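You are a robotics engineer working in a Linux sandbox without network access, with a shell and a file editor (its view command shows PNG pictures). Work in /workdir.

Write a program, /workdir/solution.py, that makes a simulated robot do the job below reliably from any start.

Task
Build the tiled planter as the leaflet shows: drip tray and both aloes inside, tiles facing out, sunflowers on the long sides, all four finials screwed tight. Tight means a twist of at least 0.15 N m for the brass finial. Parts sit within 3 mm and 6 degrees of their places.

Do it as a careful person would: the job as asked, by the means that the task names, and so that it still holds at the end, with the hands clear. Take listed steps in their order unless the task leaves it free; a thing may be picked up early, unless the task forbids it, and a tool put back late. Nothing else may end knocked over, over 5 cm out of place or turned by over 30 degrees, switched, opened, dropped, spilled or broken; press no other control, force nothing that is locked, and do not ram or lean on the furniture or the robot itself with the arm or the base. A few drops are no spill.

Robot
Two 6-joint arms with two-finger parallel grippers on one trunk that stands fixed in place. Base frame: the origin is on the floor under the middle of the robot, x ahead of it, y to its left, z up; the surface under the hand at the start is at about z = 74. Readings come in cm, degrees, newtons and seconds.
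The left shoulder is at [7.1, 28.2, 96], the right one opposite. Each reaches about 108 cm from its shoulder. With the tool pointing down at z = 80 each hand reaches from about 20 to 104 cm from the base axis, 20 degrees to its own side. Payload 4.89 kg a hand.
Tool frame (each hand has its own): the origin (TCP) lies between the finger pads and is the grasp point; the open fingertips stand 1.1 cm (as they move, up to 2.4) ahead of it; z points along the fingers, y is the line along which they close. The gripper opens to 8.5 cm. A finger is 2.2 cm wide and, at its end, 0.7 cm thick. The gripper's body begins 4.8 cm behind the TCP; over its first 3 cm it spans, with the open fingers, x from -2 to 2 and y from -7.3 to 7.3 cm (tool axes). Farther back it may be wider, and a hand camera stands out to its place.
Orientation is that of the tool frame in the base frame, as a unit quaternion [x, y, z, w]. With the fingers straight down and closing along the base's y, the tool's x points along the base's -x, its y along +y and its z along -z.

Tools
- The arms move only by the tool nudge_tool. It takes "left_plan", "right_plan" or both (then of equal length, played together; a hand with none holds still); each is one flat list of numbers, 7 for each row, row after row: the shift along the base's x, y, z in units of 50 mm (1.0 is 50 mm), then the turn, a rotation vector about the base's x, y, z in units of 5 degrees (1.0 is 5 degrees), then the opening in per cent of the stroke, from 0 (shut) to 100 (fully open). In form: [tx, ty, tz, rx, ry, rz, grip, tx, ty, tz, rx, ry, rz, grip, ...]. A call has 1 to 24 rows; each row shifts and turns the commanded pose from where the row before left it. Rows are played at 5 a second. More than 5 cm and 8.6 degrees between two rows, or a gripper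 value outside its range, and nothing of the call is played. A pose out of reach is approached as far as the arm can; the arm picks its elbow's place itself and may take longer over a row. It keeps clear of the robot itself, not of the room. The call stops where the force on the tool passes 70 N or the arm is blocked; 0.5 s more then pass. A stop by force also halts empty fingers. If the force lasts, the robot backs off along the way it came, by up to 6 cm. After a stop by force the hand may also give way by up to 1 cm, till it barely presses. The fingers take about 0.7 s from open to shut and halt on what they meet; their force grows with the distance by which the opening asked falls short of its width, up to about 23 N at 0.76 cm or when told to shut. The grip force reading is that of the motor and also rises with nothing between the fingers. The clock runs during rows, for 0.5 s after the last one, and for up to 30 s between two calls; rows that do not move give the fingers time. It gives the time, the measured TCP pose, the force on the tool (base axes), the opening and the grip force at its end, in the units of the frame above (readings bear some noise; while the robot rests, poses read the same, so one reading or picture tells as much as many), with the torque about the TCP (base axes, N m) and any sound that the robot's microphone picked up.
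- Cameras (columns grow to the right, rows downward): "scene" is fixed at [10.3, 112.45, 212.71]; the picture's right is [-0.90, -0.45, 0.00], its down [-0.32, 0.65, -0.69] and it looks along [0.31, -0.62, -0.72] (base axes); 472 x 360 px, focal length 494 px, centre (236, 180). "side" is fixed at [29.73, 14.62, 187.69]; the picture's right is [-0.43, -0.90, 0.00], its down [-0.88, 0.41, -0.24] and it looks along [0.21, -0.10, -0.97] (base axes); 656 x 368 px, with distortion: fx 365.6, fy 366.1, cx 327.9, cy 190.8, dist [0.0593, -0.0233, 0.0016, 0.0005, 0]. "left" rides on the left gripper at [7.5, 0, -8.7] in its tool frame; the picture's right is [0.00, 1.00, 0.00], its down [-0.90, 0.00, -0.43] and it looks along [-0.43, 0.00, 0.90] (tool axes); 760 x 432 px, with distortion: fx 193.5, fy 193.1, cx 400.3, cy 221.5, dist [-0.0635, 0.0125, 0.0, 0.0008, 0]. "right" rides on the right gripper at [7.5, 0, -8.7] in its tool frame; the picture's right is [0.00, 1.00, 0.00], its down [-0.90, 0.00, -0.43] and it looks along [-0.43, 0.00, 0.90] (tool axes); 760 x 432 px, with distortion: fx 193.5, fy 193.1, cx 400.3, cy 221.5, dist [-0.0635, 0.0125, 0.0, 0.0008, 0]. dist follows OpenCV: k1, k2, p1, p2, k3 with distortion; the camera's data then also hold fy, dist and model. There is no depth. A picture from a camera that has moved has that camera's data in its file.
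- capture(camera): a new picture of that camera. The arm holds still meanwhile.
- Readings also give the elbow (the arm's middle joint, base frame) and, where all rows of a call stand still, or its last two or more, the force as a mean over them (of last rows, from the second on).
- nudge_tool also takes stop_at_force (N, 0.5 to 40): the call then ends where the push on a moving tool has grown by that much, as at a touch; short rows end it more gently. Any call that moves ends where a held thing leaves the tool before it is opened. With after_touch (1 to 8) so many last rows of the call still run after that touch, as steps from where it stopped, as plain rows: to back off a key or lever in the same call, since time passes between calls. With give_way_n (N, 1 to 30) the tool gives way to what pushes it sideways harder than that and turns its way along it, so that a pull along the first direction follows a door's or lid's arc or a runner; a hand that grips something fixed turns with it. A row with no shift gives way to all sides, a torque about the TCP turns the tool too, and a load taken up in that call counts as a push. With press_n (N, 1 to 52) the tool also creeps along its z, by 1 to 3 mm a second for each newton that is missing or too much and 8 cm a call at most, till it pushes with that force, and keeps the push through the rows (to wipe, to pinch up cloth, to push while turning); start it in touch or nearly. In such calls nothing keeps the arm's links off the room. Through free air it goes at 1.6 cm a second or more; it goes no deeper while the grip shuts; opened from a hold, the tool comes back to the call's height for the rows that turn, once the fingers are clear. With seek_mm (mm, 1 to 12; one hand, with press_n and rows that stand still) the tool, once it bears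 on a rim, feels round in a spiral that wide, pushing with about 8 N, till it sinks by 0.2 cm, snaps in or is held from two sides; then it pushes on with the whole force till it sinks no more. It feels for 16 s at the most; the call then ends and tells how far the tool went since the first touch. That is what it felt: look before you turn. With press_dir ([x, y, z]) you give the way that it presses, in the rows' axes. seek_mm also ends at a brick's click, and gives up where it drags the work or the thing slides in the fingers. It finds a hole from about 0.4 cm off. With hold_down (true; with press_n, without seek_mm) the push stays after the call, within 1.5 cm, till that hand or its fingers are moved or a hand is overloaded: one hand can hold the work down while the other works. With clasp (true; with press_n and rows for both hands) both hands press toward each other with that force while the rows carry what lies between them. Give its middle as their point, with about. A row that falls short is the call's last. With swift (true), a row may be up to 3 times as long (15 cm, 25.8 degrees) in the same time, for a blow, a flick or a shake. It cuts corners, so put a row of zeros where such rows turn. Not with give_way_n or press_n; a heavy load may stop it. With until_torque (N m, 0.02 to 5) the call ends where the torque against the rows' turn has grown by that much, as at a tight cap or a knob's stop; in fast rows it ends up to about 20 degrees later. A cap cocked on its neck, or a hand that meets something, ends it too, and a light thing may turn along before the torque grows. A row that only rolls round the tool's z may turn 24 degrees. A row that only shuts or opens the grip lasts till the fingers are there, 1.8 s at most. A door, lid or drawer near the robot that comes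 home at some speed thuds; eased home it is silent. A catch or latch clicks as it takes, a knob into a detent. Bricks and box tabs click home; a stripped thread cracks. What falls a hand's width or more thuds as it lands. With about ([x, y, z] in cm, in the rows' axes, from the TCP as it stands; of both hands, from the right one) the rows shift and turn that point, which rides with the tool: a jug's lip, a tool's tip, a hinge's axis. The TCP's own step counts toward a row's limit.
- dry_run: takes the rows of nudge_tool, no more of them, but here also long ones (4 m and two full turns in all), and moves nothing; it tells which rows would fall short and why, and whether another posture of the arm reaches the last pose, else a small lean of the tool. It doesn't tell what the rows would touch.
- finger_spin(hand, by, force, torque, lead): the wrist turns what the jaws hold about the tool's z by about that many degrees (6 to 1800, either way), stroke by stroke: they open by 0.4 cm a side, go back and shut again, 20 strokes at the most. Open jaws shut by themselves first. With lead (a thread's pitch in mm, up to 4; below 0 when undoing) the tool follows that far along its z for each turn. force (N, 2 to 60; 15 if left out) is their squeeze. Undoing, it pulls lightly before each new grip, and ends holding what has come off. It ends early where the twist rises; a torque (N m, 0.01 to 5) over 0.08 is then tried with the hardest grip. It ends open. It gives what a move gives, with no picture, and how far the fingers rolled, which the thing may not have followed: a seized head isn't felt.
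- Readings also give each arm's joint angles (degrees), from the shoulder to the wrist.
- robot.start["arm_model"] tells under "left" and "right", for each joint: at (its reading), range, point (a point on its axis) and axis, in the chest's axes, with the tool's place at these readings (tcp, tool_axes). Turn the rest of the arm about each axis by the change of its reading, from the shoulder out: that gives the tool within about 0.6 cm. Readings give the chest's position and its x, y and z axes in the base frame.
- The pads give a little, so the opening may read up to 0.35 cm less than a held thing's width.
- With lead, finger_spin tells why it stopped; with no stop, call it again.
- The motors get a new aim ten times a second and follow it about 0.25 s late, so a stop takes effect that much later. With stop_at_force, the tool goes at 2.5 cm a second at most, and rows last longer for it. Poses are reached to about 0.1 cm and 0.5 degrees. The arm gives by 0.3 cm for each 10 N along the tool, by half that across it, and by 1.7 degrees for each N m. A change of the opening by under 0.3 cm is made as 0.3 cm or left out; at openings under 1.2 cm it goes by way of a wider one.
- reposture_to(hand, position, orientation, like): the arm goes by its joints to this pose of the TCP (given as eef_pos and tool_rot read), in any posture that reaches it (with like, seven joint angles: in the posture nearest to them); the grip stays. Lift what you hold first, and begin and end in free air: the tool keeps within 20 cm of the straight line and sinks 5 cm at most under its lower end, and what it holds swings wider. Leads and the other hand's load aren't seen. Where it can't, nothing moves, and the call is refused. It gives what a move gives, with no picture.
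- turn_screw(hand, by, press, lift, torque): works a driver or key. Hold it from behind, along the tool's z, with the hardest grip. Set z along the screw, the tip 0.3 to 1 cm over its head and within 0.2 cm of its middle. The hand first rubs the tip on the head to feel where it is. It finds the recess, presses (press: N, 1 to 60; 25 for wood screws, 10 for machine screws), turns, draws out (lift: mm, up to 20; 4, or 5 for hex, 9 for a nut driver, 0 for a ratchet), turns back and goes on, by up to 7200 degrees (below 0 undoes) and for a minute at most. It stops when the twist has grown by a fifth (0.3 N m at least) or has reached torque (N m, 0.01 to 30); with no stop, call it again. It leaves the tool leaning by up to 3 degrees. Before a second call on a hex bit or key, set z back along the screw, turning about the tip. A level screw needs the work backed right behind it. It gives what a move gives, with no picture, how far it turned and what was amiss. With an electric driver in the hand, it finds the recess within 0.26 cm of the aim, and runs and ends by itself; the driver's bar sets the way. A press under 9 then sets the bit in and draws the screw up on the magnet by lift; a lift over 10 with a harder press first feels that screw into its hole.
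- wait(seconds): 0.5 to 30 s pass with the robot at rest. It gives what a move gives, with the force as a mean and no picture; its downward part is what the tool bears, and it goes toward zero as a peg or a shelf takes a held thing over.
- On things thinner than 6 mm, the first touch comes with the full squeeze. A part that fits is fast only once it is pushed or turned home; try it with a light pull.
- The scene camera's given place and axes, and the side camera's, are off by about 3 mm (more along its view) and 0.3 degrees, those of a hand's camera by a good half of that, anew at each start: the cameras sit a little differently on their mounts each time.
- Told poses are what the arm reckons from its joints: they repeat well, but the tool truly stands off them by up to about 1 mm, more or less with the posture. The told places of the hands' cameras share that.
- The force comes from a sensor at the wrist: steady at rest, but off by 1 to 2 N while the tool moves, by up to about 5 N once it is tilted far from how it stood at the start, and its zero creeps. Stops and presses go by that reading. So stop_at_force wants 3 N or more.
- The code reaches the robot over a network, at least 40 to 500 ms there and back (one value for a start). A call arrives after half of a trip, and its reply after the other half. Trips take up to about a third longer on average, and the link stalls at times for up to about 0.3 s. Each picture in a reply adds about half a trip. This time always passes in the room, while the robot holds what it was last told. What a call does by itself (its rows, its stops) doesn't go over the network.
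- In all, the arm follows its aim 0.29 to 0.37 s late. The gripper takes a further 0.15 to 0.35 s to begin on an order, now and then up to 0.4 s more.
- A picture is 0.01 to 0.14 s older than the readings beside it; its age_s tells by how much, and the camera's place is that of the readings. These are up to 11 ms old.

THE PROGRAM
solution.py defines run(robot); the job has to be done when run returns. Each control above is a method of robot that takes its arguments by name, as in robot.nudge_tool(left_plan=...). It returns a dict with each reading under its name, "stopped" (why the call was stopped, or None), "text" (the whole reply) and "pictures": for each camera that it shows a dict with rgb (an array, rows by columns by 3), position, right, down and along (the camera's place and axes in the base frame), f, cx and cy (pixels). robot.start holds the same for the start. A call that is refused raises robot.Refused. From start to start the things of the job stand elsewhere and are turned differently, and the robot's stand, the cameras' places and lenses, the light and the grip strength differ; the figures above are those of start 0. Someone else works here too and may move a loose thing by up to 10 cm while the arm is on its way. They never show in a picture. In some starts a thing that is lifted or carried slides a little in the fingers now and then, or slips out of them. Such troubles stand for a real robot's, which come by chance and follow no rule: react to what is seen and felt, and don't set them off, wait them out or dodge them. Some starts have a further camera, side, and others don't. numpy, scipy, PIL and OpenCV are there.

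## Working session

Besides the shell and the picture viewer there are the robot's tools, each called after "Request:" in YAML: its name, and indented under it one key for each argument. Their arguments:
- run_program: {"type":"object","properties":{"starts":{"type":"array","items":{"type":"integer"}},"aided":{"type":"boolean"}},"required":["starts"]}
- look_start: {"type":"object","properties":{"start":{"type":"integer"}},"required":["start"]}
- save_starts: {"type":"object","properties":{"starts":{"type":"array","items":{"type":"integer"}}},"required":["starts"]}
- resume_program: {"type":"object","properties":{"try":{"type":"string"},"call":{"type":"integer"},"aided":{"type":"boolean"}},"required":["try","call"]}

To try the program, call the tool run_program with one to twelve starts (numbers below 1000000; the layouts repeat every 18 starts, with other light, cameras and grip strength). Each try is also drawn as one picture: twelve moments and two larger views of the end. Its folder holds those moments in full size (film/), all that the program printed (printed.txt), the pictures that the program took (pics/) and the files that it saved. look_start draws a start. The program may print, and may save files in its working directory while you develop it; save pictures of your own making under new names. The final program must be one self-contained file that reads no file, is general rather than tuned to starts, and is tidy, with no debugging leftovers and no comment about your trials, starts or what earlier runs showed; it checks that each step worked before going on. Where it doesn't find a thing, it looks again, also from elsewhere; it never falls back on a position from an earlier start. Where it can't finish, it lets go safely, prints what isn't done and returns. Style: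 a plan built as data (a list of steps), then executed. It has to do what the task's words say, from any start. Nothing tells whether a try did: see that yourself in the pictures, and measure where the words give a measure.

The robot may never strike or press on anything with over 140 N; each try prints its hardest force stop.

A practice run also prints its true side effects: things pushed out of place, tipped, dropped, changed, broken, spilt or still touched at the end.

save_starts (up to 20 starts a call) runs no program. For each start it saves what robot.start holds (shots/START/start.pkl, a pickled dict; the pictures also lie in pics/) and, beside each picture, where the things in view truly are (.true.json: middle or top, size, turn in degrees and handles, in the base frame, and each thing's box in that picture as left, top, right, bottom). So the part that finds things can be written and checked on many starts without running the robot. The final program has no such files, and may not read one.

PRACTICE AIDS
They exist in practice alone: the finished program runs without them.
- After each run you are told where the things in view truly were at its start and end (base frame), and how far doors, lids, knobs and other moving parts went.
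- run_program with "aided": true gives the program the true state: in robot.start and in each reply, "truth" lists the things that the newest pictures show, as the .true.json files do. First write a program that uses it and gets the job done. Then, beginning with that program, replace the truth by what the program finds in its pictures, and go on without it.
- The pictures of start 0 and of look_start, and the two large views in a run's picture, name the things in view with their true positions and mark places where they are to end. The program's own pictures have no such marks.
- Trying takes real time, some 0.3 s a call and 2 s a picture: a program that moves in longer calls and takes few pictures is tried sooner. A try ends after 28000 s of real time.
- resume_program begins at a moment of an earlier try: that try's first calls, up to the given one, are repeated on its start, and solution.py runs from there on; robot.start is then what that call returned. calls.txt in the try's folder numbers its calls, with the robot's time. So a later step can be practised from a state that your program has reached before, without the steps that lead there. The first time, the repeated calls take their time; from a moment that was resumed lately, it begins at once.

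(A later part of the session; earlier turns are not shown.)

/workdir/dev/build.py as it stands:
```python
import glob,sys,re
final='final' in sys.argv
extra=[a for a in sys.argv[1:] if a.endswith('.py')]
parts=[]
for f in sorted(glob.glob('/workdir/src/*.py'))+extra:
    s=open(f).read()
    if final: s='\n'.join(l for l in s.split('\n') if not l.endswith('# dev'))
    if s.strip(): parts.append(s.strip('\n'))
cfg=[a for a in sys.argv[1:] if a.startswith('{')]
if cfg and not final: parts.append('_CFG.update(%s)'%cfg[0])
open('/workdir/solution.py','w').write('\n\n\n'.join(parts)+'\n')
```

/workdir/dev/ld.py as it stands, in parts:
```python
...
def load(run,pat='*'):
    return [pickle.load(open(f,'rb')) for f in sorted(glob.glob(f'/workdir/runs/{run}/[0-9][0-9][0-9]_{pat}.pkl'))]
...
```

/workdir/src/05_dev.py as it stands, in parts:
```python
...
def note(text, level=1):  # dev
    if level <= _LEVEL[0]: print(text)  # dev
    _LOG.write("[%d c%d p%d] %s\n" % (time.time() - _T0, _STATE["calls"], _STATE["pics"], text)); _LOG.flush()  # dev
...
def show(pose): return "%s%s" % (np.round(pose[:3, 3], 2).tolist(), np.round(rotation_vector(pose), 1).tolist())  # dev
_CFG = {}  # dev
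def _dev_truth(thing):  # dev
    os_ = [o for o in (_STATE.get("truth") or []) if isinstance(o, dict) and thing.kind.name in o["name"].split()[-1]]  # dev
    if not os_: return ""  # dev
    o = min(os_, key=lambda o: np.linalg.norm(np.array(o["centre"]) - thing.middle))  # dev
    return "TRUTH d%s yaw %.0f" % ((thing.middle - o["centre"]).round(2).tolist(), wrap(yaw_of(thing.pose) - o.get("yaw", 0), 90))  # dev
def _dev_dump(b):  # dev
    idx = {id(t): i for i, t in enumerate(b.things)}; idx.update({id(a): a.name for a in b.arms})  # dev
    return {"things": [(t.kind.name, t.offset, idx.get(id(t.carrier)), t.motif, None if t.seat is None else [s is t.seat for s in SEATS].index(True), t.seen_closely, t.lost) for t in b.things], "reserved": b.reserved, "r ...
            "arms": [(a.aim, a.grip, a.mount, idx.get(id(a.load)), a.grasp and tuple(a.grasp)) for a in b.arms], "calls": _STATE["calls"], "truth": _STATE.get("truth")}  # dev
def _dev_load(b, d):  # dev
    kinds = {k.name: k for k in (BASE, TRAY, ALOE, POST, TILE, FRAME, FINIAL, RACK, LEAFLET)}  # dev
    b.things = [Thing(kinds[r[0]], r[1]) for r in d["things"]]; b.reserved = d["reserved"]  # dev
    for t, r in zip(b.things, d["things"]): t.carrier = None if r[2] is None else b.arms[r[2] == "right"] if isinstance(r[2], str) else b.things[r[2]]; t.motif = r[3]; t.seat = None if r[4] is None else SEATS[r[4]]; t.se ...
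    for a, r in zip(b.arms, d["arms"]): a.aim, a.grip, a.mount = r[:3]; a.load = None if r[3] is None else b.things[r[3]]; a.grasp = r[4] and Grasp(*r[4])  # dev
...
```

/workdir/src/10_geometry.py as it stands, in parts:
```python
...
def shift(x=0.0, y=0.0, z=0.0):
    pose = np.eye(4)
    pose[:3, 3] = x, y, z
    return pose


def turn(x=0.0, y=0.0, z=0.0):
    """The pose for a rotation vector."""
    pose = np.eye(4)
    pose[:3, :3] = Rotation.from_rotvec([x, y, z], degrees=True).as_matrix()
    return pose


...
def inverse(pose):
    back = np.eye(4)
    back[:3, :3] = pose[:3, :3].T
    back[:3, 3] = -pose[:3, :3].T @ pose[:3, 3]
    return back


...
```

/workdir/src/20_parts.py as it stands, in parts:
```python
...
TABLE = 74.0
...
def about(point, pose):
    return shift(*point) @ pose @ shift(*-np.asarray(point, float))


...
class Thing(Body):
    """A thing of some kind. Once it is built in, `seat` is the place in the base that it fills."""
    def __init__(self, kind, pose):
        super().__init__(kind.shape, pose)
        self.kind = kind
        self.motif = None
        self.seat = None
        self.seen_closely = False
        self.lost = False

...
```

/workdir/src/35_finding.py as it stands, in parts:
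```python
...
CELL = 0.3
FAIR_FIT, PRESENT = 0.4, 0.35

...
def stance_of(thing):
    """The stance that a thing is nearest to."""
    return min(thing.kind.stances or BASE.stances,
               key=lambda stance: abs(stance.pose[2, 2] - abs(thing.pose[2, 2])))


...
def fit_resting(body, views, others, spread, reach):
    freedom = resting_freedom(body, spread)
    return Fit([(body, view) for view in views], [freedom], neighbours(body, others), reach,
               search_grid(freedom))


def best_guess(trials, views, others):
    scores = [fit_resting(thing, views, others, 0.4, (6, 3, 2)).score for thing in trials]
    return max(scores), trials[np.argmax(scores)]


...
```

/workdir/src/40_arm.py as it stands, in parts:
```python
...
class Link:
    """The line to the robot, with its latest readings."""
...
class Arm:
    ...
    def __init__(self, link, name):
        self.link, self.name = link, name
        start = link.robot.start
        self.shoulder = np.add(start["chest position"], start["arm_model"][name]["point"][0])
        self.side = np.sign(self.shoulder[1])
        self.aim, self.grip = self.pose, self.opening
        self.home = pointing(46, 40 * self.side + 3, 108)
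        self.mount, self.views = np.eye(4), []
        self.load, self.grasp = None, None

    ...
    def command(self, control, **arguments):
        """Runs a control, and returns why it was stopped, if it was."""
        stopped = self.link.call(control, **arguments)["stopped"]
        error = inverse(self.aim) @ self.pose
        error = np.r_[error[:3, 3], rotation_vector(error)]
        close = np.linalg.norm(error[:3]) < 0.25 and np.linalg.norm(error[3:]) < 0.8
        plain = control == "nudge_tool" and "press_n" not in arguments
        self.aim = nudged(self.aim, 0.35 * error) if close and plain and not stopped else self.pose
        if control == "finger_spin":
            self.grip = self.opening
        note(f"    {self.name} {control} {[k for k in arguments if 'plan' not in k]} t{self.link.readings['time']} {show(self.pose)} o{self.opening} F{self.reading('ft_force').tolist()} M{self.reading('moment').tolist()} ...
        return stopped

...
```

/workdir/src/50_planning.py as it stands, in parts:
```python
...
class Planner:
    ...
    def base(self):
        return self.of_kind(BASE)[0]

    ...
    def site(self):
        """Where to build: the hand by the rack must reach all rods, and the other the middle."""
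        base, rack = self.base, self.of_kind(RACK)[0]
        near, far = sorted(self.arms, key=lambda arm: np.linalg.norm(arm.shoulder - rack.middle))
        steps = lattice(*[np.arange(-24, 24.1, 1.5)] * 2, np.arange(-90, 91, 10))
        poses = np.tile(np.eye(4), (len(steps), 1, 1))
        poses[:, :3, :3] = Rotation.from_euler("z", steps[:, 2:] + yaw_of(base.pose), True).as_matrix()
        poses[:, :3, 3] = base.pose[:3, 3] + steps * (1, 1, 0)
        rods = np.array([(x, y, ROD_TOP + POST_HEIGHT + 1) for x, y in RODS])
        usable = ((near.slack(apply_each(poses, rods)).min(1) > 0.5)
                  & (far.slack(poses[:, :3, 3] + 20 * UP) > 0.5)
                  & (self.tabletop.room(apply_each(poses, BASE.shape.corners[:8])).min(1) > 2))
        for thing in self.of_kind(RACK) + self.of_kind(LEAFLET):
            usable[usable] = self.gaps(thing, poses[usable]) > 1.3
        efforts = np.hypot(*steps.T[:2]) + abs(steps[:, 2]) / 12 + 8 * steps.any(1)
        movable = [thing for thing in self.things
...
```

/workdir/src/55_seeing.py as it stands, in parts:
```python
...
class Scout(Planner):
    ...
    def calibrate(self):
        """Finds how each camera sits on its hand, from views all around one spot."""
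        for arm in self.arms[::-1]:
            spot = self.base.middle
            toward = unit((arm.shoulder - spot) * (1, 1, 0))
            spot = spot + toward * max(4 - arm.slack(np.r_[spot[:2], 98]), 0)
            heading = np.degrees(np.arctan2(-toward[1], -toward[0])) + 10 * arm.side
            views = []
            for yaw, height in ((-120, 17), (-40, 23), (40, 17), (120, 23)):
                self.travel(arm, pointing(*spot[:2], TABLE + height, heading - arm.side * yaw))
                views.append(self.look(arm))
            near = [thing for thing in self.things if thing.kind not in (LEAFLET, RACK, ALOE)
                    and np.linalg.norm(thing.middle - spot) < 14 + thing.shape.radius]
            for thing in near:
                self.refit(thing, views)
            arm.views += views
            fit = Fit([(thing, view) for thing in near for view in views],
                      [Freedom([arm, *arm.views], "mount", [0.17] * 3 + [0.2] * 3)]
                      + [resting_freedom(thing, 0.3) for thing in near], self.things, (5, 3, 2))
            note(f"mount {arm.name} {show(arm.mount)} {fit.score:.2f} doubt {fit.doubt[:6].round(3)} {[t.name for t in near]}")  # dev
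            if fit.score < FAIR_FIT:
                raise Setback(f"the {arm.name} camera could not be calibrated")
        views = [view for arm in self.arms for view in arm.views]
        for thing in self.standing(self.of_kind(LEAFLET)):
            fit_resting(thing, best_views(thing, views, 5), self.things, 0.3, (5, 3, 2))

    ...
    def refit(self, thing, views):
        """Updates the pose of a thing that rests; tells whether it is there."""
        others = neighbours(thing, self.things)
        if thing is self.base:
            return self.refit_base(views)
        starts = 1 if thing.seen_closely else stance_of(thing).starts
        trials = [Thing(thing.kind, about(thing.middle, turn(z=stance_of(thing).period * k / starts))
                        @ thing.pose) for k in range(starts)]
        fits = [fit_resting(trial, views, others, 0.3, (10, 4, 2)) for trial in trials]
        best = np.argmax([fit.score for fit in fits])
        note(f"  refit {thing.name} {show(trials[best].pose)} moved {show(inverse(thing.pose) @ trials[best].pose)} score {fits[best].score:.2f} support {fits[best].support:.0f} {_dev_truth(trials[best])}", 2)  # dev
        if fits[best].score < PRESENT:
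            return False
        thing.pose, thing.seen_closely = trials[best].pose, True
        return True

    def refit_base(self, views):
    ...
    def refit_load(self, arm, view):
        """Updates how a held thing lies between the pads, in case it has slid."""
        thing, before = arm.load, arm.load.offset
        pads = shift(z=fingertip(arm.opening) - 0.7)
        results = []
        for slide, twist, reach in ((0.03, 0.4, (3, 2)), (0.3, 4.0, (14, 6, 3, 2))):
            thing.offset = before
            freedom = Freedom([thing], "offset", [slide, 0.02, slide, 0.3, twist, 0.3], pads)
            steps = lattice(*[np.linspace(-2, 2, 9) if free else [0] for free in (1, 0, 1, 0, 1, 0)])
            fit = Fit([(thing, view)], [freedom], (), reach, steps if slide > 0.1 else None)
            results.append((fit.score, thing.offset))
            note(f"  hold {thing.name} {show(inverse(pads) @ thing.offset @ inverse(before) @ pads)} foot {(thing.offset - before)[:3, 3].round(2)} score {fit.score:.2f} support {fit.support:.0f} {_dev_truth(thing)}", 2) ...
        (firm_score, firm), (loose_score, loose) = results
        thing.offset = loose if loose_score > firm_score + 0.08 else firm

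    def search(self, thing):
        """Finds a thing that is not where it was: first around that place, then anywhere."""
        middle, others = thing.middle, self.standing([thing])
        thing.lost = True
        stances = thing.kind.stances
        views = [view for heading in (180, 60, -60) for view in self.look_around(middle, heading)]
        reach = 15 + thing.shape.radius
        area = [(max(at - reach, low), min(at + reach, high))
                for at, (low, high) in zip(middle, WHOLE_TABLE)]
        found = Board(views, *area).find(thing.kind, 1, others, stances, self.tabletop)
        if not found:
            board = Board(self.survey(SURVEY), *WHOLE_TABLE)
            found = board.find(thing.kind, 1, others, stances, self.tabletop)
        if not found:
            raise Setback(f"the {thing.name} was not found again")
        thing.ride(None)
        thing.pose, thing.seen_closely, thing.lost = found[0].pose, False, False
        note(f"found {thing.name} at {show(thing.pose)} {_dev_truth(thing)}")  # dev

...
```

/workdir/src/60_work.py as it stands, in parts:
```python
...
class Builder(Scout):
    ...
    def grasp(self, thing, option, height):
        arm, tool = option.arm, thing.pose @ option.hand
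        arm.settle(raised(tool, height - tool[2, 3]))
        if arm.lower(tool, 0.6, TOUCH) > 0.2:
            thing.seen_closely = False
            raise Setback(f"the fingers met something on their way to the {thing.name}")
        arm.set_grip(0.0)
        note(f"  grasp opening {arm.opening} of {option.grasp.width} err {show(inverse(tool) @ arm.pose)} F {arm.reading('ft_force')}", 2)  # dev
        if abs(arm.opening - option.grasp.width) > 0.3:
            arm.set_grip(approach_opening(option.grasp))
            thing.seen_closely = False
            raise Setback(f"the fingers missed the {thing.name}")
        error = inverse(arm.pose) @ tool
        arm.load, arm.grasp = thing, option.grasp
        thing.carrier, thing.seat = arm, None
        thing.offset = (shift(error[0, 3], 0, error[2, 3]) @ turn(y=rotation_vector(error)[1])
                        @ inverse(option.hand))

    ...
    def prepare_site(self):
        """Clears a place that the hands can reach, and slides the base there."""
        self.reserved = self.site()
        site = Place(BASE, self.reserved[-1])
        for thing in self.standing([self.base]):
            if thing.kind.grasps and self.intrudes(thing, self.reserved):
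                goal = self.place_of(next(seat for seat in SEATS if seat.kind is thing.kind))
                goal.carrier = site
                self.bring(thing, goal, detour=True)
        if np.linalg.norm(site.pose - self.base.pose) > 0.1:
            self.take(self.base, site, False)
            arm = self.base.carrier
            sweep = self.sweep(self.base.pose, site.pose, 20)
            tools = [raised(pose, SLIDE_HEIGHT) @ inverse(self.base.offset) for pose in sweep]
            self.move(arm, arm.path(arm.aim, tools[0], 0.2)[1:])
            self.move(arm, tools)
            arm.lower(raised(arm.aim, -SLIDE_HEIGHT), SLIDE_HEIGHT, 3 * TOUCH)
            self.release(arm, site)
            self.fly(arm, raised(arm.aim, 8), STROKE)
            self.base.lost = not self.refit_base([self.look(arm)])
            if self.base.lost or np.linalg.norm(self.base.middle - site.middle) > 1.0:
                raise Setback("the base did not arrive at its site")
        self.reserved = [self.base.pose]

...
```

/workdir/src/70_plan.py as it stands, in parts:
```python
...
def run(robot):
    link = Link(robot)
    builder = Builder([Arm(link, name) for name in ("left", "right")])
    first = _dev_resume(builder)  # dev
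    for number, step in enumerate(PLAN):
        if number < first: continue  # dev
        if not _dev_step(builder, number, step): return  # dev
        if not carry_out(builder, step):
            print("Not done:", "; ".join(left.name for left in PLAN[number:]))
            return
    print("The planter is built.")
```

View /workdir/v/a.png

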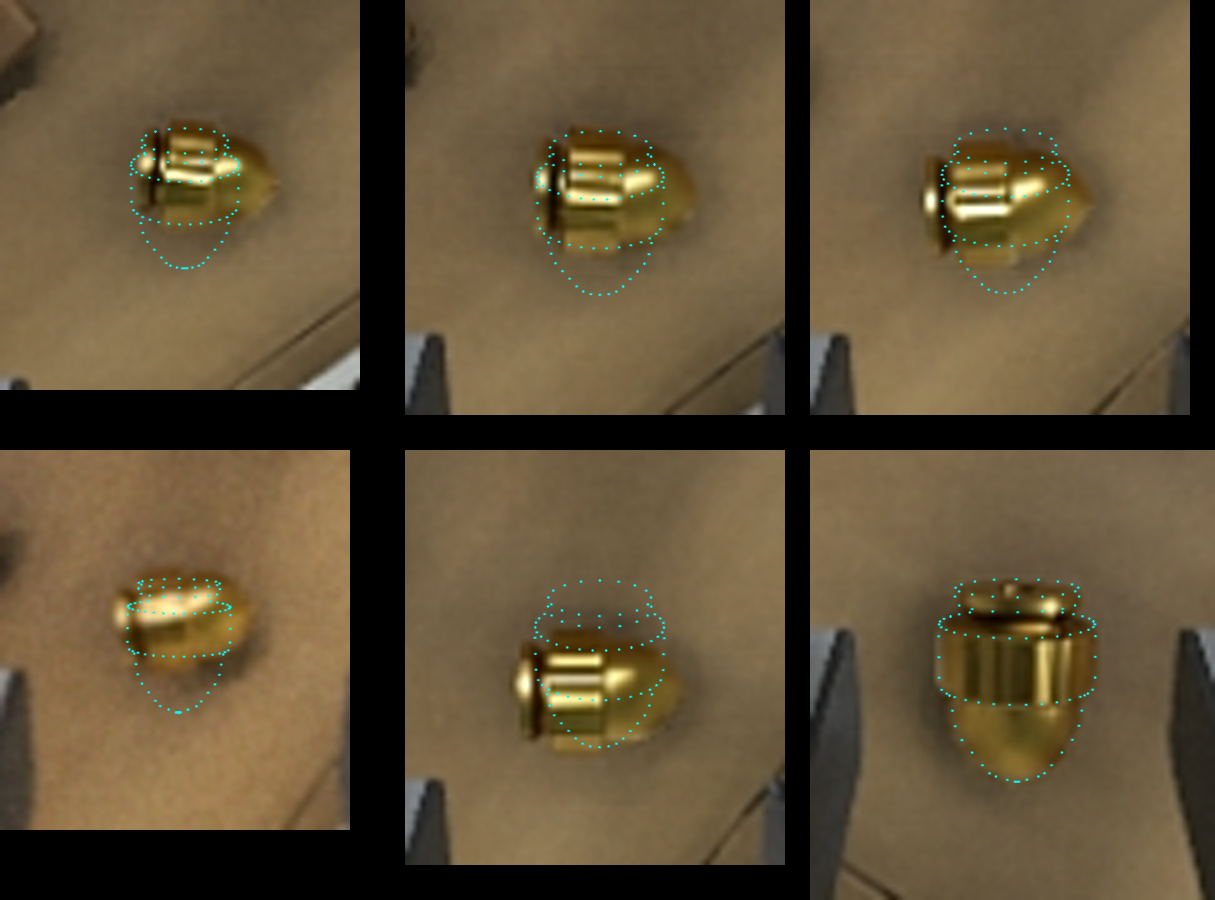

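```bash
cd /workdir && awk '/== 7 /,0' runs/013_start0/log.txt | grep -v "take post\|refit post" | cut -c1-210 | sed -e 's/nudge_tool//' | awk 'NR>6 && NR<75'; stat -c '%y %n' runs/011_start*/printed.txt runs/010_start17/printed.txt runs/012_start9/printed.txt runs/012_start17/printed.txt | cut -c12-19,36-
```

```text
[371 c166 p41]     left  [] t368.7 [72.63, 27.1, 82.38][-40.5, -175.2, -0.4] o2.4 F[-0.6, 0.2, 0.6] M[-0.03, -0.11, -0.01]  
[371 c166 p41]   grasp opening 2.4 of 2.4 err [-0.02, -0.03, 0.03][-0.2, 0.3, -0.3] F [-0.6  0.2  0.6]
[373 c167 p41]     left  [] t370.2 [72.61, 27.11, 85.28][-40.5, -175.2, -0.2] o2.4 F[-0.5, 0.5, -0.9] M[-0.08, -0.11, 0.0]  
[380 c168 p41]     left  [] t374.2 [73.14, -12.17, 95.61][-0.0, -179.8, -0.4] o2.4 F[-0.7, -0.2, -0.4] M[0.01, -0.08, 0.01]  
[381 c169 p42]   hold post [-0.03, -0.01, 0.0][0.4, -0.5, 0.0] foot [-0.09 -0.05  0.  ] score 0.77 support 82 TRUTH d[0.08, 0.03, 0.03] yaw -0
[381 c169 p42]   hold post [-0.19, -0.0, 0.2][0.4, 0.0, 0.0] foot [-0.19 -0.05  0.2 ] score 0.82 support 80 TRUTH d[0.22, 0.03, -0.17] yaw -0
[381 c169 p42]   base [68.6, -3.02, 73.92][-0.0, -0.0, 90.1] moved [-0.03, -0.03, 0.08][-0.1, 0.1, 0.1] score 0.69 support 844 doubt [0.007 0.008 0.028 0.084 0.076 0.051] TRUTH d[0.09, -0.02, -0.03] yaw 0
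[382 c170 p42]     left  [] t375.9 [73.15, -12.16, 95.34][-0.0, -179.2, -0.7] o2.4 F[-0.3, 0.5, -0.4] M[-0.08, -0.03, 0.02]  
[384 c171 p42]     left  [] t377.1 [73.15, -12.17, 95.35][-0.0, -179.2, -0.7] o2.4 F[-0.2, 0.5, -0.5] M[-0.07, -0.03, 0.01]  
[385 c172 p42]     left  [] t378.3 [73.15, -12.17, 95.34][-0.0, -179.2, -0.7] o2.4 F[-0.2, 0.2, -0.9] M[-0.04, -0.01, 0.01]  
[387 c173 p42]     left  [] t379.6 [73.16, -12.2, 95.23][-0.0, -179.2, -0.7] o2.4 F[-0.6, 0.4, 0.2] M[-0.06, -0.09, 0.01]  
[390 c174 p42]     left  ['stop_at_force'] t382.4 [73.2, -12.18, 94.23][-0.0, -179.2, -0.7] o2.4 F[-0.4, 0.6, -0.5] M[-0.09, -0.07, 0.02]  
[398 c175 p42]     left  ['stop_at_force'] t388.0 [73.2, -12.18, 84.17][-0.0, -179.2, -0.7] o2.4 F[-0.9, 0.6, 2.7] M[-0.07, -0.09, 0.0]  
[400 c176 p42]     left  ['stop_at_force'] t389.1 [73.2, -12.18, 84.17][-0.0, -179.2, -0.5] o2.4 F[-1.4, 0.7, 4.5] M[-0.07, -0.1, 0.0]  
[400 c176 p42]   insert post left 0.03 lateral [ 0.01 -0.02] F [-1.4  0.7  4.5] TRUTH d[0.09, 0.02, -0.01] yaw -0
[402 c177 p42]     left  [] t391.2 [73.21, -12.18, 84.17][-0.0, -179.2, -0.5] o2.92 F[-0.5, 0.0, 0.3] M[-0.03, -0.07, 0.0]  
[404 c178 p42]     left  [] t392.9 [73.21, -12.17, 89.3][0.7, -179.3, -0.5] o2.92 F[-0.4, 0.2, -0.2] M[-0.06, -0.08, -0.01]  
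[405 c179 p42]     left  [] t394.3 [73.21, -12.16, 89.26][-0.0, -179.3, -0.5] o5.05 F[-0.7, -0.2, -0.1] M[0.0, -0.12, 0.01]  
[406 c180 p43]   base [68.59, -3.0, 73.82][0.0, -0.1, 90.1] moved [0.02, 0.01, -0.1][0.0, -0.1, -0.0] score 0.73 support 1055 doubt [0.005 0.005 0.014 0.055 0.052 0.033] TRUTH d[0.08, -0.0, -0.13] yaw 0
[406 c180 p43]   misfit post [-0.01, -0.05, -0.13][0.3, -0.1, -0.5] score 0.85 support 79 doubt [0.02 0.07 0.13 0.9  0.4  0.81] TRUTH d[0.08, 0.06, -0.16] yaw 0
[406 c180 p43] == 8 fit the post t394.3 cpu 62
[409 c181 p43]     left  [] t397.0 [73.22, -12.17, 90.06][-0.0, -179.3, -0.5] o5.05 F[-0.1, 0.4, 0.1] M[-0.07, -0.03, -0.02]  
[412 c182 p43]     left  [] t401.7 [57.11, 29.04, 85.45][-62.0, -168.8, 0.4] o4.13 F[0.0, -0.3, 0.0] M[0.04, -0.01, 0.0]  
[414 c184 p44]     left  [] t403.3 [57.15, 29.12, 85.45][60.8, 169.4, -0.2] o4.13 F[-0.4, -0.2, -0.3] M[0.02, -0.08, 0.0]  
[415 c185 p44]     left  [] t404.5 [57.11, 29.21, 85.43][60.8, 169.4, -0.2] o4.13 F[-0.2, 0.0, 0.0] M[0.0, -0.05, -0.01]  
[416 c186 p44]     left  [] t405.8 [57.11, 29.21, 85.55][60.8, 169.4, -0.2] o4.13 F[-0.1, 0.5, -0.1] M[-0.06, -0.04, 0.0]  
[416 c187 p44]     left  [] t407.0 [57.11, 29.21, 85.55][60.8, 169.4, -0.2] o4.13 F[-0.3, 0.6, -0.1] M[-0.08, -0.05, 0.0]  
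[419 c188 p44]     left  ['stop_at_force'] t410.1 [57.15, 29.23, 82.36][60.8, 169.4, -0.2] o4.13 F[-0.5, 0.0, 0.4] M[0.0, -0.09, 0.01]  
[420 c189 p44]     left  [] t411.8 [57.14, 29.23, 82.37][60.8, 169.4, -0.2] o2.4 F[-0.5, 0.0, 0.3] M[-0.01, -0.07, 0.01]  
[420 c189 p44]   grasp opening 2.4 of 2.4 err [0.01, 0.05, 0.04][0.1, -0.0, -0.1] F [-0.5  0.   0.3]
[422 c190 p44]     left  [] t413.1 [57.09, 29.22, 83.92][60.8, 169.4, -0.2] o2.4 F[0.2, 0.7, -0.6] M[-0.09, 0.04, -0.03]  
[428 c191 p44]     left  [] t417.4 [64.01, -12.29, 95.55][-0.2, 179.9, 0.2] o2.4 F[-0.5, 0.2, -0.5] M[-0.05, -0.07, 0.0]  
[429 c192 p45]   hold post [-0.02, 0.0, -0.0][0.5, -0.5, -0.0] foot [-0.08 -0.05 -0.  ] score 0.76 support 83 TRUTH d[0.07, 0.0, -0.02] yaw 0
[429 c192 p45]   hold post [-0.11, 0.0, 0.1][0.5, -0.5, -0.0] foot [-0.16 -0.05  0.1 ] score 0.79 support 82 TRUTH d[0.15, 0.0, -0.12] yaw 0
[429 c192 p45]   base [68.54, -3.05, 73.91][-0.1, 0.0, 89.9] moved [-0.05, 0.05, 0.08][0.0, 0.1, -0.2] score 0.73 support 506 doubt [0.014 0.016 0.038 0.112 0.114 0.08 ] TRUTH d[0.04, -0.04, -0.04] yaw -0
[430 c193 p45]     left  [] t419.0 [63.9, -12.23, 95.34][-0.5, -179.5, -0.5] o2.4 F[-0.6, 0.0, 0.0] M[0.0, -0.11, 0.01]  
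[432 c194 p45]     left  [] t420.2 [63.9, -12.21, 95.22][-0.5, -179.5, -0.5] o2.4 F[-0.4, -0.3, -0.5] M[0.02, -0.07, 0.01]  
[433 c195 p45]     left  [] t421.5 [63.9, -12.21, 95.22][-0.5, -179.5, -0.5] o2.4 F[-0.6, 0.0, -0.3] M[-0.02, -0.09, 0.01]  
[434 c196 p45]     left  [] t422.7 [63.89, -12.2, 95.32][0.2, -179.5, -0.5] o2.4 F[-0.3, -0.1, -0.6] M[0.0, -0.05, 0.0]  
[438 c197 p45]     left  ['stop_at_force'] t425.5 [63.94, -12.21, 94.1][0.2, -179.5, -0.5] o2.4 F[-0.3, 0.0, -0.2] M[-0.02, -0.07, 0.01]  
[440 c198 p45]     left  ['stop_at_force'] t426.9 [63.95, -12.23, 93.52][0.2, -179.5, -0.5] o2.4 F[-0.2, 0.1, 0.1] M[-0.09, -0.1, 0.02] stopped in row 3 (left hand): the force on the tool changed by a
[440 c198 p45]   insert post left 9.40 lateral [ 0.02 -0.03] F [-0.2  0.1  0.1] TRUTH d[0.07, -0.02, -0.05] yaw 0
[460 c199 p45]     left  ['press_n', 'seek_mm', 'press_dir'] t438.3 [64.01, -12.27, 87.07][-0.0, -179.8, -1.8] o2.4 F[-1.3, 0.2, -0.2] M[0.04, -0.23, 0.0]  ['the left tool went since the first touch: 
[460 c199 p45]   seek None lateral [ 0.08 -0.07  2.95]
[466 c200 p45]     left  ['stop_at_force'] t441.0 [63.99, -12.25, 84.39][-0.0, -179.8, -1.8] o2.4 F[-0.2, 0.2, -0.2] M[-0.06, -0.03, -0.02] stopped in row 10 (left hand): the force on the tool changed
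[466 c200 p45]   insert post left 0.27 lateral [ 0.06 -0.05] F [-0.2  0.2 -0.2] TRUTH d[0.12, 0.02, -0.08] yaw 0
[467 c201 p45]     left  [] t442.4 [63.99, -12.24, 84.41][-0.0, -179.8, -1.8] o2.92 F[-0.2, 0.2, 0.1] M[-0.05, -0.04, -0.03]  
[469 c202 p45]     left  [] t444.2 [63.98, -12.22, 89.35][-0.0, -179.8, -1.8] o2.92 F[0.0, 0.3, -0.7] M[-0.06, -0.01, -0.04]  
[470 c203 p45]     left  [] t446.0 [63.98, -12.22, 89.35][-0.0, -179.8, -1.8] o5.05 F[-0.1, 0.2, -0.8] M[-0.05, -0.02, -0.03]  
[471 c204 p46]   base [68.57, -2.99, 73.84][-0.1, -0.1, 90.0] moved [0.06, -0.03, -0.06][-0.1, -0.0, 0.1] score 0.66 support 739 doubt [0.009 0.008 0.02  0.068 0.081 0.052] TRUTH d[0.06, 0.02, -0.11] yaw -0
[471 c204 p46]   misfit post [0.02, -0.03, -0.09][-0.1, -0.1, -0.4] score 0.75 support 78 doubt [0.02 0.07 0.13 0.89 0.39 0.86] TRUTH d[0.08, -0.03, -0.13] yaw -0
[471 c204 p46] == 9 fit the post t446.0 cpu 64
[473 c205 p46]     left  [] t448.4 [63.99, -12.2, 90.36][-0.0, -179.8, -1.8] o5.05 F[-0.1, -0.3, -0.4] M[0.03, -0.01, -0.02]  
[477 c206 p46]     left  [] t453.1 [82.34, 28.16, 85.54][51.1, -172.5, 0.5] o4.13 F[-0.6, 0.2, -0.2] M[-0.05, -0.11, 0.0]  
[479 c208 p47]     left  [] t454.7 [82.33, 28.13, 85.55][51.1, -172.5, 0.5] o4.13 F[-0.4, 0.1, -0.3] M[-0.04, -0.1, 0.0]  
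[479 c209 p47]     left  [] t456.0 [82.37, 28.02, 85.56][-51.0, 172.3, 0.5] o4.13 F[-0.8, 0.1, 0.2] M[-0.03, -0.12, 0.01]  
[480 c210 p47]     left  [] t457.2 [82.36, 28.02, 85.56][-51.0, 172.3, 0.5] o4.13 F[-0.8, -0.3, 0.0] M[0.01, -0.12, 0.01]  
[481 c211 p47]     left  [] t458.4 [82.31, 28.08, 85.46][50.6, -172.8, 0.4] o4.13 F[-0.7, -0.3, -0.4] M[0.03, -0.12, 0.0]  
[483 c212 p47]     left  ['stop_at_force'] t461.2 [82.33, 28.07, 82.42][50.6, -172.8, 0.4] o4.13 F[-0.3, 0.1, 0.4] M[-0.03, -0.05, 0.01]  
[484 c213 p47]     left  [] t462.9 [82.34, 28.07, 82.43][50.6, -172.8, 0.4] o2.4 F[-0.5, 0.3, 0.5] M[-0.03, -0.07, 0.0]  
[484 c213 p47]   grasp opening 2.4 of 2.4 err [0.01, -0.0, -0.02][0.2, 0.1, 0.2] F [-0.5  0.3  0.5]
[486 c214 p47]     left  [] t464.2 [82.32, 28.06, 83.92][50.6, -172.8, 0.4] o2.4 F[0.1, 0.0, -0.5] M[-0.02, 0.01, -0.02]  
[494 c215 p47]     left  [] t469.9 [73.08, -2.95, 94.13][127.0, 127.4, 0.5] o2.4 F[-0.5, 0.7, 0.0] M[-0.12, -0.07, 0.0]  
[495 c216 p48]   hold post [0.04, 0.05, 0.03][-0.4, -0.0, 0.0] foot [0.03 0.09 0.03] score 0.66 support 84 TRUTH d[0.07, -0.01, -0.03] yaw 0
[495 c216 p48]   hold post [-0.0, 0.05, 0.14][-0.4, 0.1, 0.1] foot [0.01 0.09 0.14] score 0.69 support 83 TRUTH d[0.07, -0.05, -0.14] yaw 0
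[495 c216 p48]   base [68.58, -2.98, 73.84][0.1, -0.0, 90.1] moved [0.0, -0.01, -0.0][0.2, -0.1, 0.2] score 0.71 support 655 doubt [0.009 0.009 0.033 0.086 0.081 0.064] TRUTH d[0.09, 0.01, -0.11] yaw 0
[497 c217 p48]     left  [] t471.5 [73.12, -2.94, 93.8][127.1, 127.5, -0.2] o2.4 F[-0.5, 0.1, -0.3] M[-0.04, -0.06, -0.01]  
[498 c218 p48]     left  [] t472.8 [73.13, -2.95, 93.79][-126.8, -127.1, -0.0] o2.4 F[-0.5, 0.2, -0.4] M[-0.06, -0.08, -0.01]  
17:21:07 runs/011_start0/printed.txt
17:21:03 runs/011_start1/printed.txt
17:20:20 runs/011_start2/printed.txt
17:20:13 runs/011_start3/printed.txt
17:20:16 runs/011_start4/printed.txt
17:21:03 runs/011_start5/printed.txt
17:20:13 runs/011_start6/printed.txt
17:20:51 runs/011_start7/printed.txt
17:21:29 runs/011_start8/printed.txt
16:22:22 runs/010_start17/printed.txt
17:24:10 runs/012_start9/printed.txt
17:23:26 runs/012_start17/printed.txt
```

```bash
cd /workdir && python3 - <<'EOF'
import re
def sub(f,a,b,cnt=1):
    s=open(f).read(); assert s.count(a)>=1,(f,a); open(f,'w').write(s.replace(a,b,cnt))
sub('src/40_arm.py','''        start = link.robot.start
''','''        start = link.readings
''')
sub('src/70_plan.py','''    link = Link(robot)
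''','''    link = Link(robot)
    if "resume" in _CFG: link.readings = pickle.load(open("/workdir/runs/%s/step%02d.pkl" % _CFG["resume"], "rb"))["read"]  # dev
''')
sub('src/55_seeing.py','''        starts = 1 if thing.seen_closely else stance_of(thing).starts
        trials = [Thing(thing.kind, about(thing.middle, turn(z=stance_of(thing).period * k / starts))
                        @ thing.pose) for k in range(starts)]
        fits = [fit_resting(trial, views, others, 0.3, (10, 4, 2)) for trial in trials]
        best = np.argmax([fit.score for fit in fits])
        note(f"  refit {thing.name} {show(trials[best].pose)} moved {show(inverse(thing.pose) @ trials[best].pose)} score {fits[best].score:.2f} support {fits[best].support:.0f} {_dev_truth(trials[best])}", 2)  # dev
        if fits[best].score < PRESENT:
            return False
        thing.pose, thing.seen_closely = trials[best].pose, True
        return True
''','''        stance = stance_of(thing)
        turns = [about(thing.middle, turn(z=stance.period * k / stance.starts))
                 for k in range(stance.starts)]
        for offsets, enough in (([0], GOOD_FIT), ([-0.7, 0, 0.7], PRESENT)):
            trials = [Thing(thing.kind, shift(x, y) @ pose @ thing.pose)
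                      for x, y in lattice(offsets, offsets) for pose in turns]
            score, best = best_guess(trials, views, others, 0.3, (10, 4, 2))
            note(f"  refit {thing.name} {show(best.pose)} moved {show(inverse(thing.pose) @ best.pose)} score {score:.2f} {_dev_truth(best)}", 2)  # dev
            if score > enough:
                thing.pose = best.pose
                return True
        return False
''')
sub('src/35_finding.py','''def best_guess(trials, views, others):
    scores = [fit_resting(thing, views, others, 0.4, (6, 3, 2)).score for thing in trials]
''','''def best_guess(trials, views, others, spread=0.4, reach=(6, 3, 2)):
    scores = [fit_resting(thing, views, others, spread, reach).score for thing in trials]
''')
sub('src/35_finding.py','FAIR_FIT, PRESENT = 0.4, 0.35','FAIR_FIT, PRESENT, GOOD_FIT = 0.4, 0.42, 0.62')
sub('src/55_seeing.py','''        (firm_score, firm), (loose_score, loose) = results
        thing.offset = loose if loose_score > firm_score + 0.08 else firm
''','''        (firm_score, _), (loose_score, loose) = results
        thing.offset = loose if loose_score > firm_score + 0.08 else before
''')
sub('src/55_seeing.py','thing.pose, thing.seen_closely, thing.lost = found[0].pose, False, False','thing.pose, thing.lost = found[0].pose, False')
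sub('src/60_work.py','            thing.seen_closely = False\n','',2)
sub('src/20_parts.py','        self.seen_closely = False\n','')
sub('src/05_dev.py','t.seen_closely, t.lost) for','False, t.lost) for')
sub('src/05_dev.py','t.seen_closely, t.lost = r[5:7]','t.lost = r[6]')
sub('src/50_planning.py','poses[:, :3, 3] = base.pose[:3, 3] + steps * (1, 1, 0)','poses[:, :3, 3] = np.r_[base.pose[:2, 3], TABLE] + steps * (1, 1, 0)')
sub('src/60_work.py','if np.linalg.norm(site.pose - self.base.pose) > 0.1:','if np.linalg.norm(site.corners - self.base.corners, axis=1).max() > 1:')
sub('src/55_seeing.py','''            for thing in near:
                self.refit(thing, views)
''','''            for thing in near:
                fit_resting(thing, views, self.things, 0.3, (10, 4, 2))
''')
EOF
python3 -c "
import pickle; d=pickle.load(open('runs/013_start0/step13.pkl','rb')); print(d['calls'], d['read'].keys())"
python3 dev/build.py '{"resume":("013_start0",13),"until":21}'
```

```text
293 dict_keys(['stopped', 'time', 'left_eef_pos', 'left_tool_rot', 'left_ft_force', 'left_moment', 'left_opening', 'left_gripper_force', 'left_joint angles', 'left_elbow', 'right_eef_pos', 'right_tool_rot', 'right_ft_force', 'right_moment', 'right_opening', 'right_gripper_force', 'right_joint angles', 'right_elbow', 'chest position', 'chest axes', 'arm_model', 'left_mean force', 'right_mean force', "left joints allow a turn about the tool's z of", "right joints allow a turn about the tool's z of", 'taken', 'stopped in row 7 (right hand)', 'stopped in row 6 (right hand)', 'stopped in row 6 (left hand)', 'stopped in row 3 (left hand)', 'the left tool went since the first touch', 'stopped in row 10 (left hand)', 'stopped in row 21 (left hand)', 'stopped in row 4 (left hand)', 'stopped in row 24 (left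 hand)'])
```

Request:
resume_program:
  try: "013_start0"
  call: 293
  aided: true

```text
start 0: the program ran to its end; ended at 1341 s after 297 calls; force stops 0; side effects: none; picture: runs/014_start0/film.png
truly, at the start (base frame, cm): planter base middle [68.5, -3.0, 80.1], turned -90.0 degrees; grooved post middle [69.4, 32.1, 78.1], turned 118.0 degrees; grooved post middle [57.1, 29.1, 78.1], turned 50.0 degrees; grooved post middle [82.3, 28.1, 78.1], turned -57.0 degrees; grooved post middle [56.0, 37.3, 78.1], turned -89.0 degrees; grooved post middle [48.8, 29.6, 78.1], turned 71.0 degrees; grooved post middle [72.6, 27.1, 78.1], turned 154.0 degrees; sunflower tile middle [55.0, 16.9, 78.6], turned -84.0 degrees; sunflower tile middle [63.0, 17.7, 78.6], turned -84.0 degrees; sunflower tile middle [67.0, 18.1, 78.6], turned -84.0 degrees; sunflower tile middle [74.9, 19.0, 78.6], turned -84.0 degrees; daisy tile middle [59.0, 17.3, 78.6], turned -84.0 degrees; daisy tile middle [70.9, 18.6, 78.6], turned -84.0 degrees; zinc drip tray middle [62.7, -29.3, 75.7], turned -88.0 degrees; potted aloe middle [51.7, -31.4, 80.4], turned -41.0 degrees; potted aloe middle [53.4, -13.0, 80.4], turned 91.0 degrees
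truly, at the end (base frame, cm): planter base middle [68.2, -3.5, 80.1], turned -92.0 degrees; grooved post middle [63.7, -3.3, 79.9], turned 86.0 degrees; grooved post middle [63.3, -12.5, 79.9], turned 94.0 degrees; grooved post middle [72.8, -3.6, 79.9], turned 178.0 degrees; grooved post middle [64.0, 5.8, 79.9], turned -92.0 degrees; grooved post middle [73.1, 5.6, 79.9], turned -2.0 degrees; grooved post middle [72.5, -12.8, 79.9], turned 175.0 degrees; sunflower tile middle [63.9, 1.3, 80.1], turned -92.0 degrees; sunflower tile middle [63.4, -7.9, 80.1], turned -93.0 degrees; sunflower tile middle [72.7, -8.1, 80.1], turned 89.0 degrees; sunflower tile middle [73.0, 1.1, 80.1], turned 88.0 degrees; daisy tile middle [59.1, 14.8, 78.6], turned -84.0 degrees; daisy tile middle [54.4, 21.3, 78.5], turned -83.0 degrees; zinc drip tray middle [68.2, -3.4, 77.5], turned -92.0 degrees; potted aloe middle [68.4, 1.1, 82.6], turned -58.0 degrees; potted aloe middle [68.1, -8.0, 82.6], turned 105.0 degrees
des; the commanded pose is now the measured one lateral [0.25 0.48 6.21]
  insert daisy tile left 6.21 lateral [0.24 0.49] F [0.4 0.5 0.8] TRUTH d[-0.56, 0.03, -0.27] yaw -0
  seek None lateral [-0.5   0.33  5.74]
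  insert daisy tile left 5.74 lateral [-0.48  0.33] F [ 0.6 -0.8 -0.5] TRUTH d[-0.41, 0.02, -0.33] yaw 1
  insert daisy tile left 5.66 lateral [-0.26  0.08] F [-7.  -1.5  4. ] TRUTH d[-1.11, -0.0, -0.54] yaw -1
  seek stopped in row 4 (right hand): it sank and bears again, or is held from two sides; the commanded pose is now the measured one lateral [-0.95 -0.41  5.35]
  insert daisy tile left 5.35 lateral [-0.95 -0.42] F [-0.1 -1.  -0.9] TRUTH d[-1.16, 0.0, -0.48] yaw -1
  seek stopped in row 4 (right hand): it sank and bears again, or is held from two sides; the commanded pose is now the measured one lateral [-0.86 -0.46  4.75]
  insert daisy tile left 4.70 lateral [-0.88 -0.46] F [ 0.1 -1.5 -2.2] TRUTH d[-1.05, 0.03, -0.59] yaw -1
fit the daisy tile: the daisy tile does not go in
  insert daisy tile left 0.52 lateral [-0.01 -0.03] F [-0.4 -0.5  2.3] TRUTH d[-0.07, 1.13, -0.96] yaw -0
  seek None lateral [-0.08  0.08  0.37]
  insert daisy tile left 0.34 lateral [-0.09  0.11] F [-0.1 -0.6  2.1] TRUTH d[-0.08, 1.08, -1.04] yaw 0
take daisy tile [55.06, 16.93, 74.8][0.0, 0.0, -83.7] right lean 20 cost 8.2 to [69.0, -12.17, 76.3][-0.1, -0.2, 1.1]
take daisy tile [54.87, 17.06, 74.8][0.0, 0.0, -83.6] right lean 20 cost 8.2 to [69.0, -12.17, 76.3][-0.1, -0.2, 1.1]
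take daisy tile [54.85, 17.38, 74.8][0.0, 0.0, -83.6] right lean 20 cost 8.2 to [69.0, -12.17, 76.3][-0.1, -0.2, 1.1]
  insert daisy tile left 4.03 lateral [0.1  0.04] F [ 7.2 -0.1  1.8] TRUTH d[2.64, 0.12, -3.04] yaw 0
  seek stopped in row 4 (right hand): it sank and bears again, or is held from two sides; the commanded pose is now the measured one lateral [ 0.39 -0.27  1.45]
  insert daisy tile left 1.42 lateral [ 0.38 -0.28] F [ 0.1 -0.8 -0.6] TRUTH d[2.11, -0.05, -4.36] yaw -0
  seek stopped in row 4 (right hand): it sank and bears again, or is held from two sides; the commanded pose is now the measured one lateral [ 0.45 -0.45  0.82]
  insert daisy tile left 0.80 lateral [ 0.45 -0.45] F [-0.2  0.2  0.1] TRUTH d[1.87, -0.03, -4.52] yaw -0
fit the daisy tile: the base is not where it was
fit the daisy tile: the base was not found again
Not done: fit the daisy tile; fit the daisy tile; fit the frame; screw on a finial; screw on a finial; screw on a finial; screw on a finial; stand clear
```

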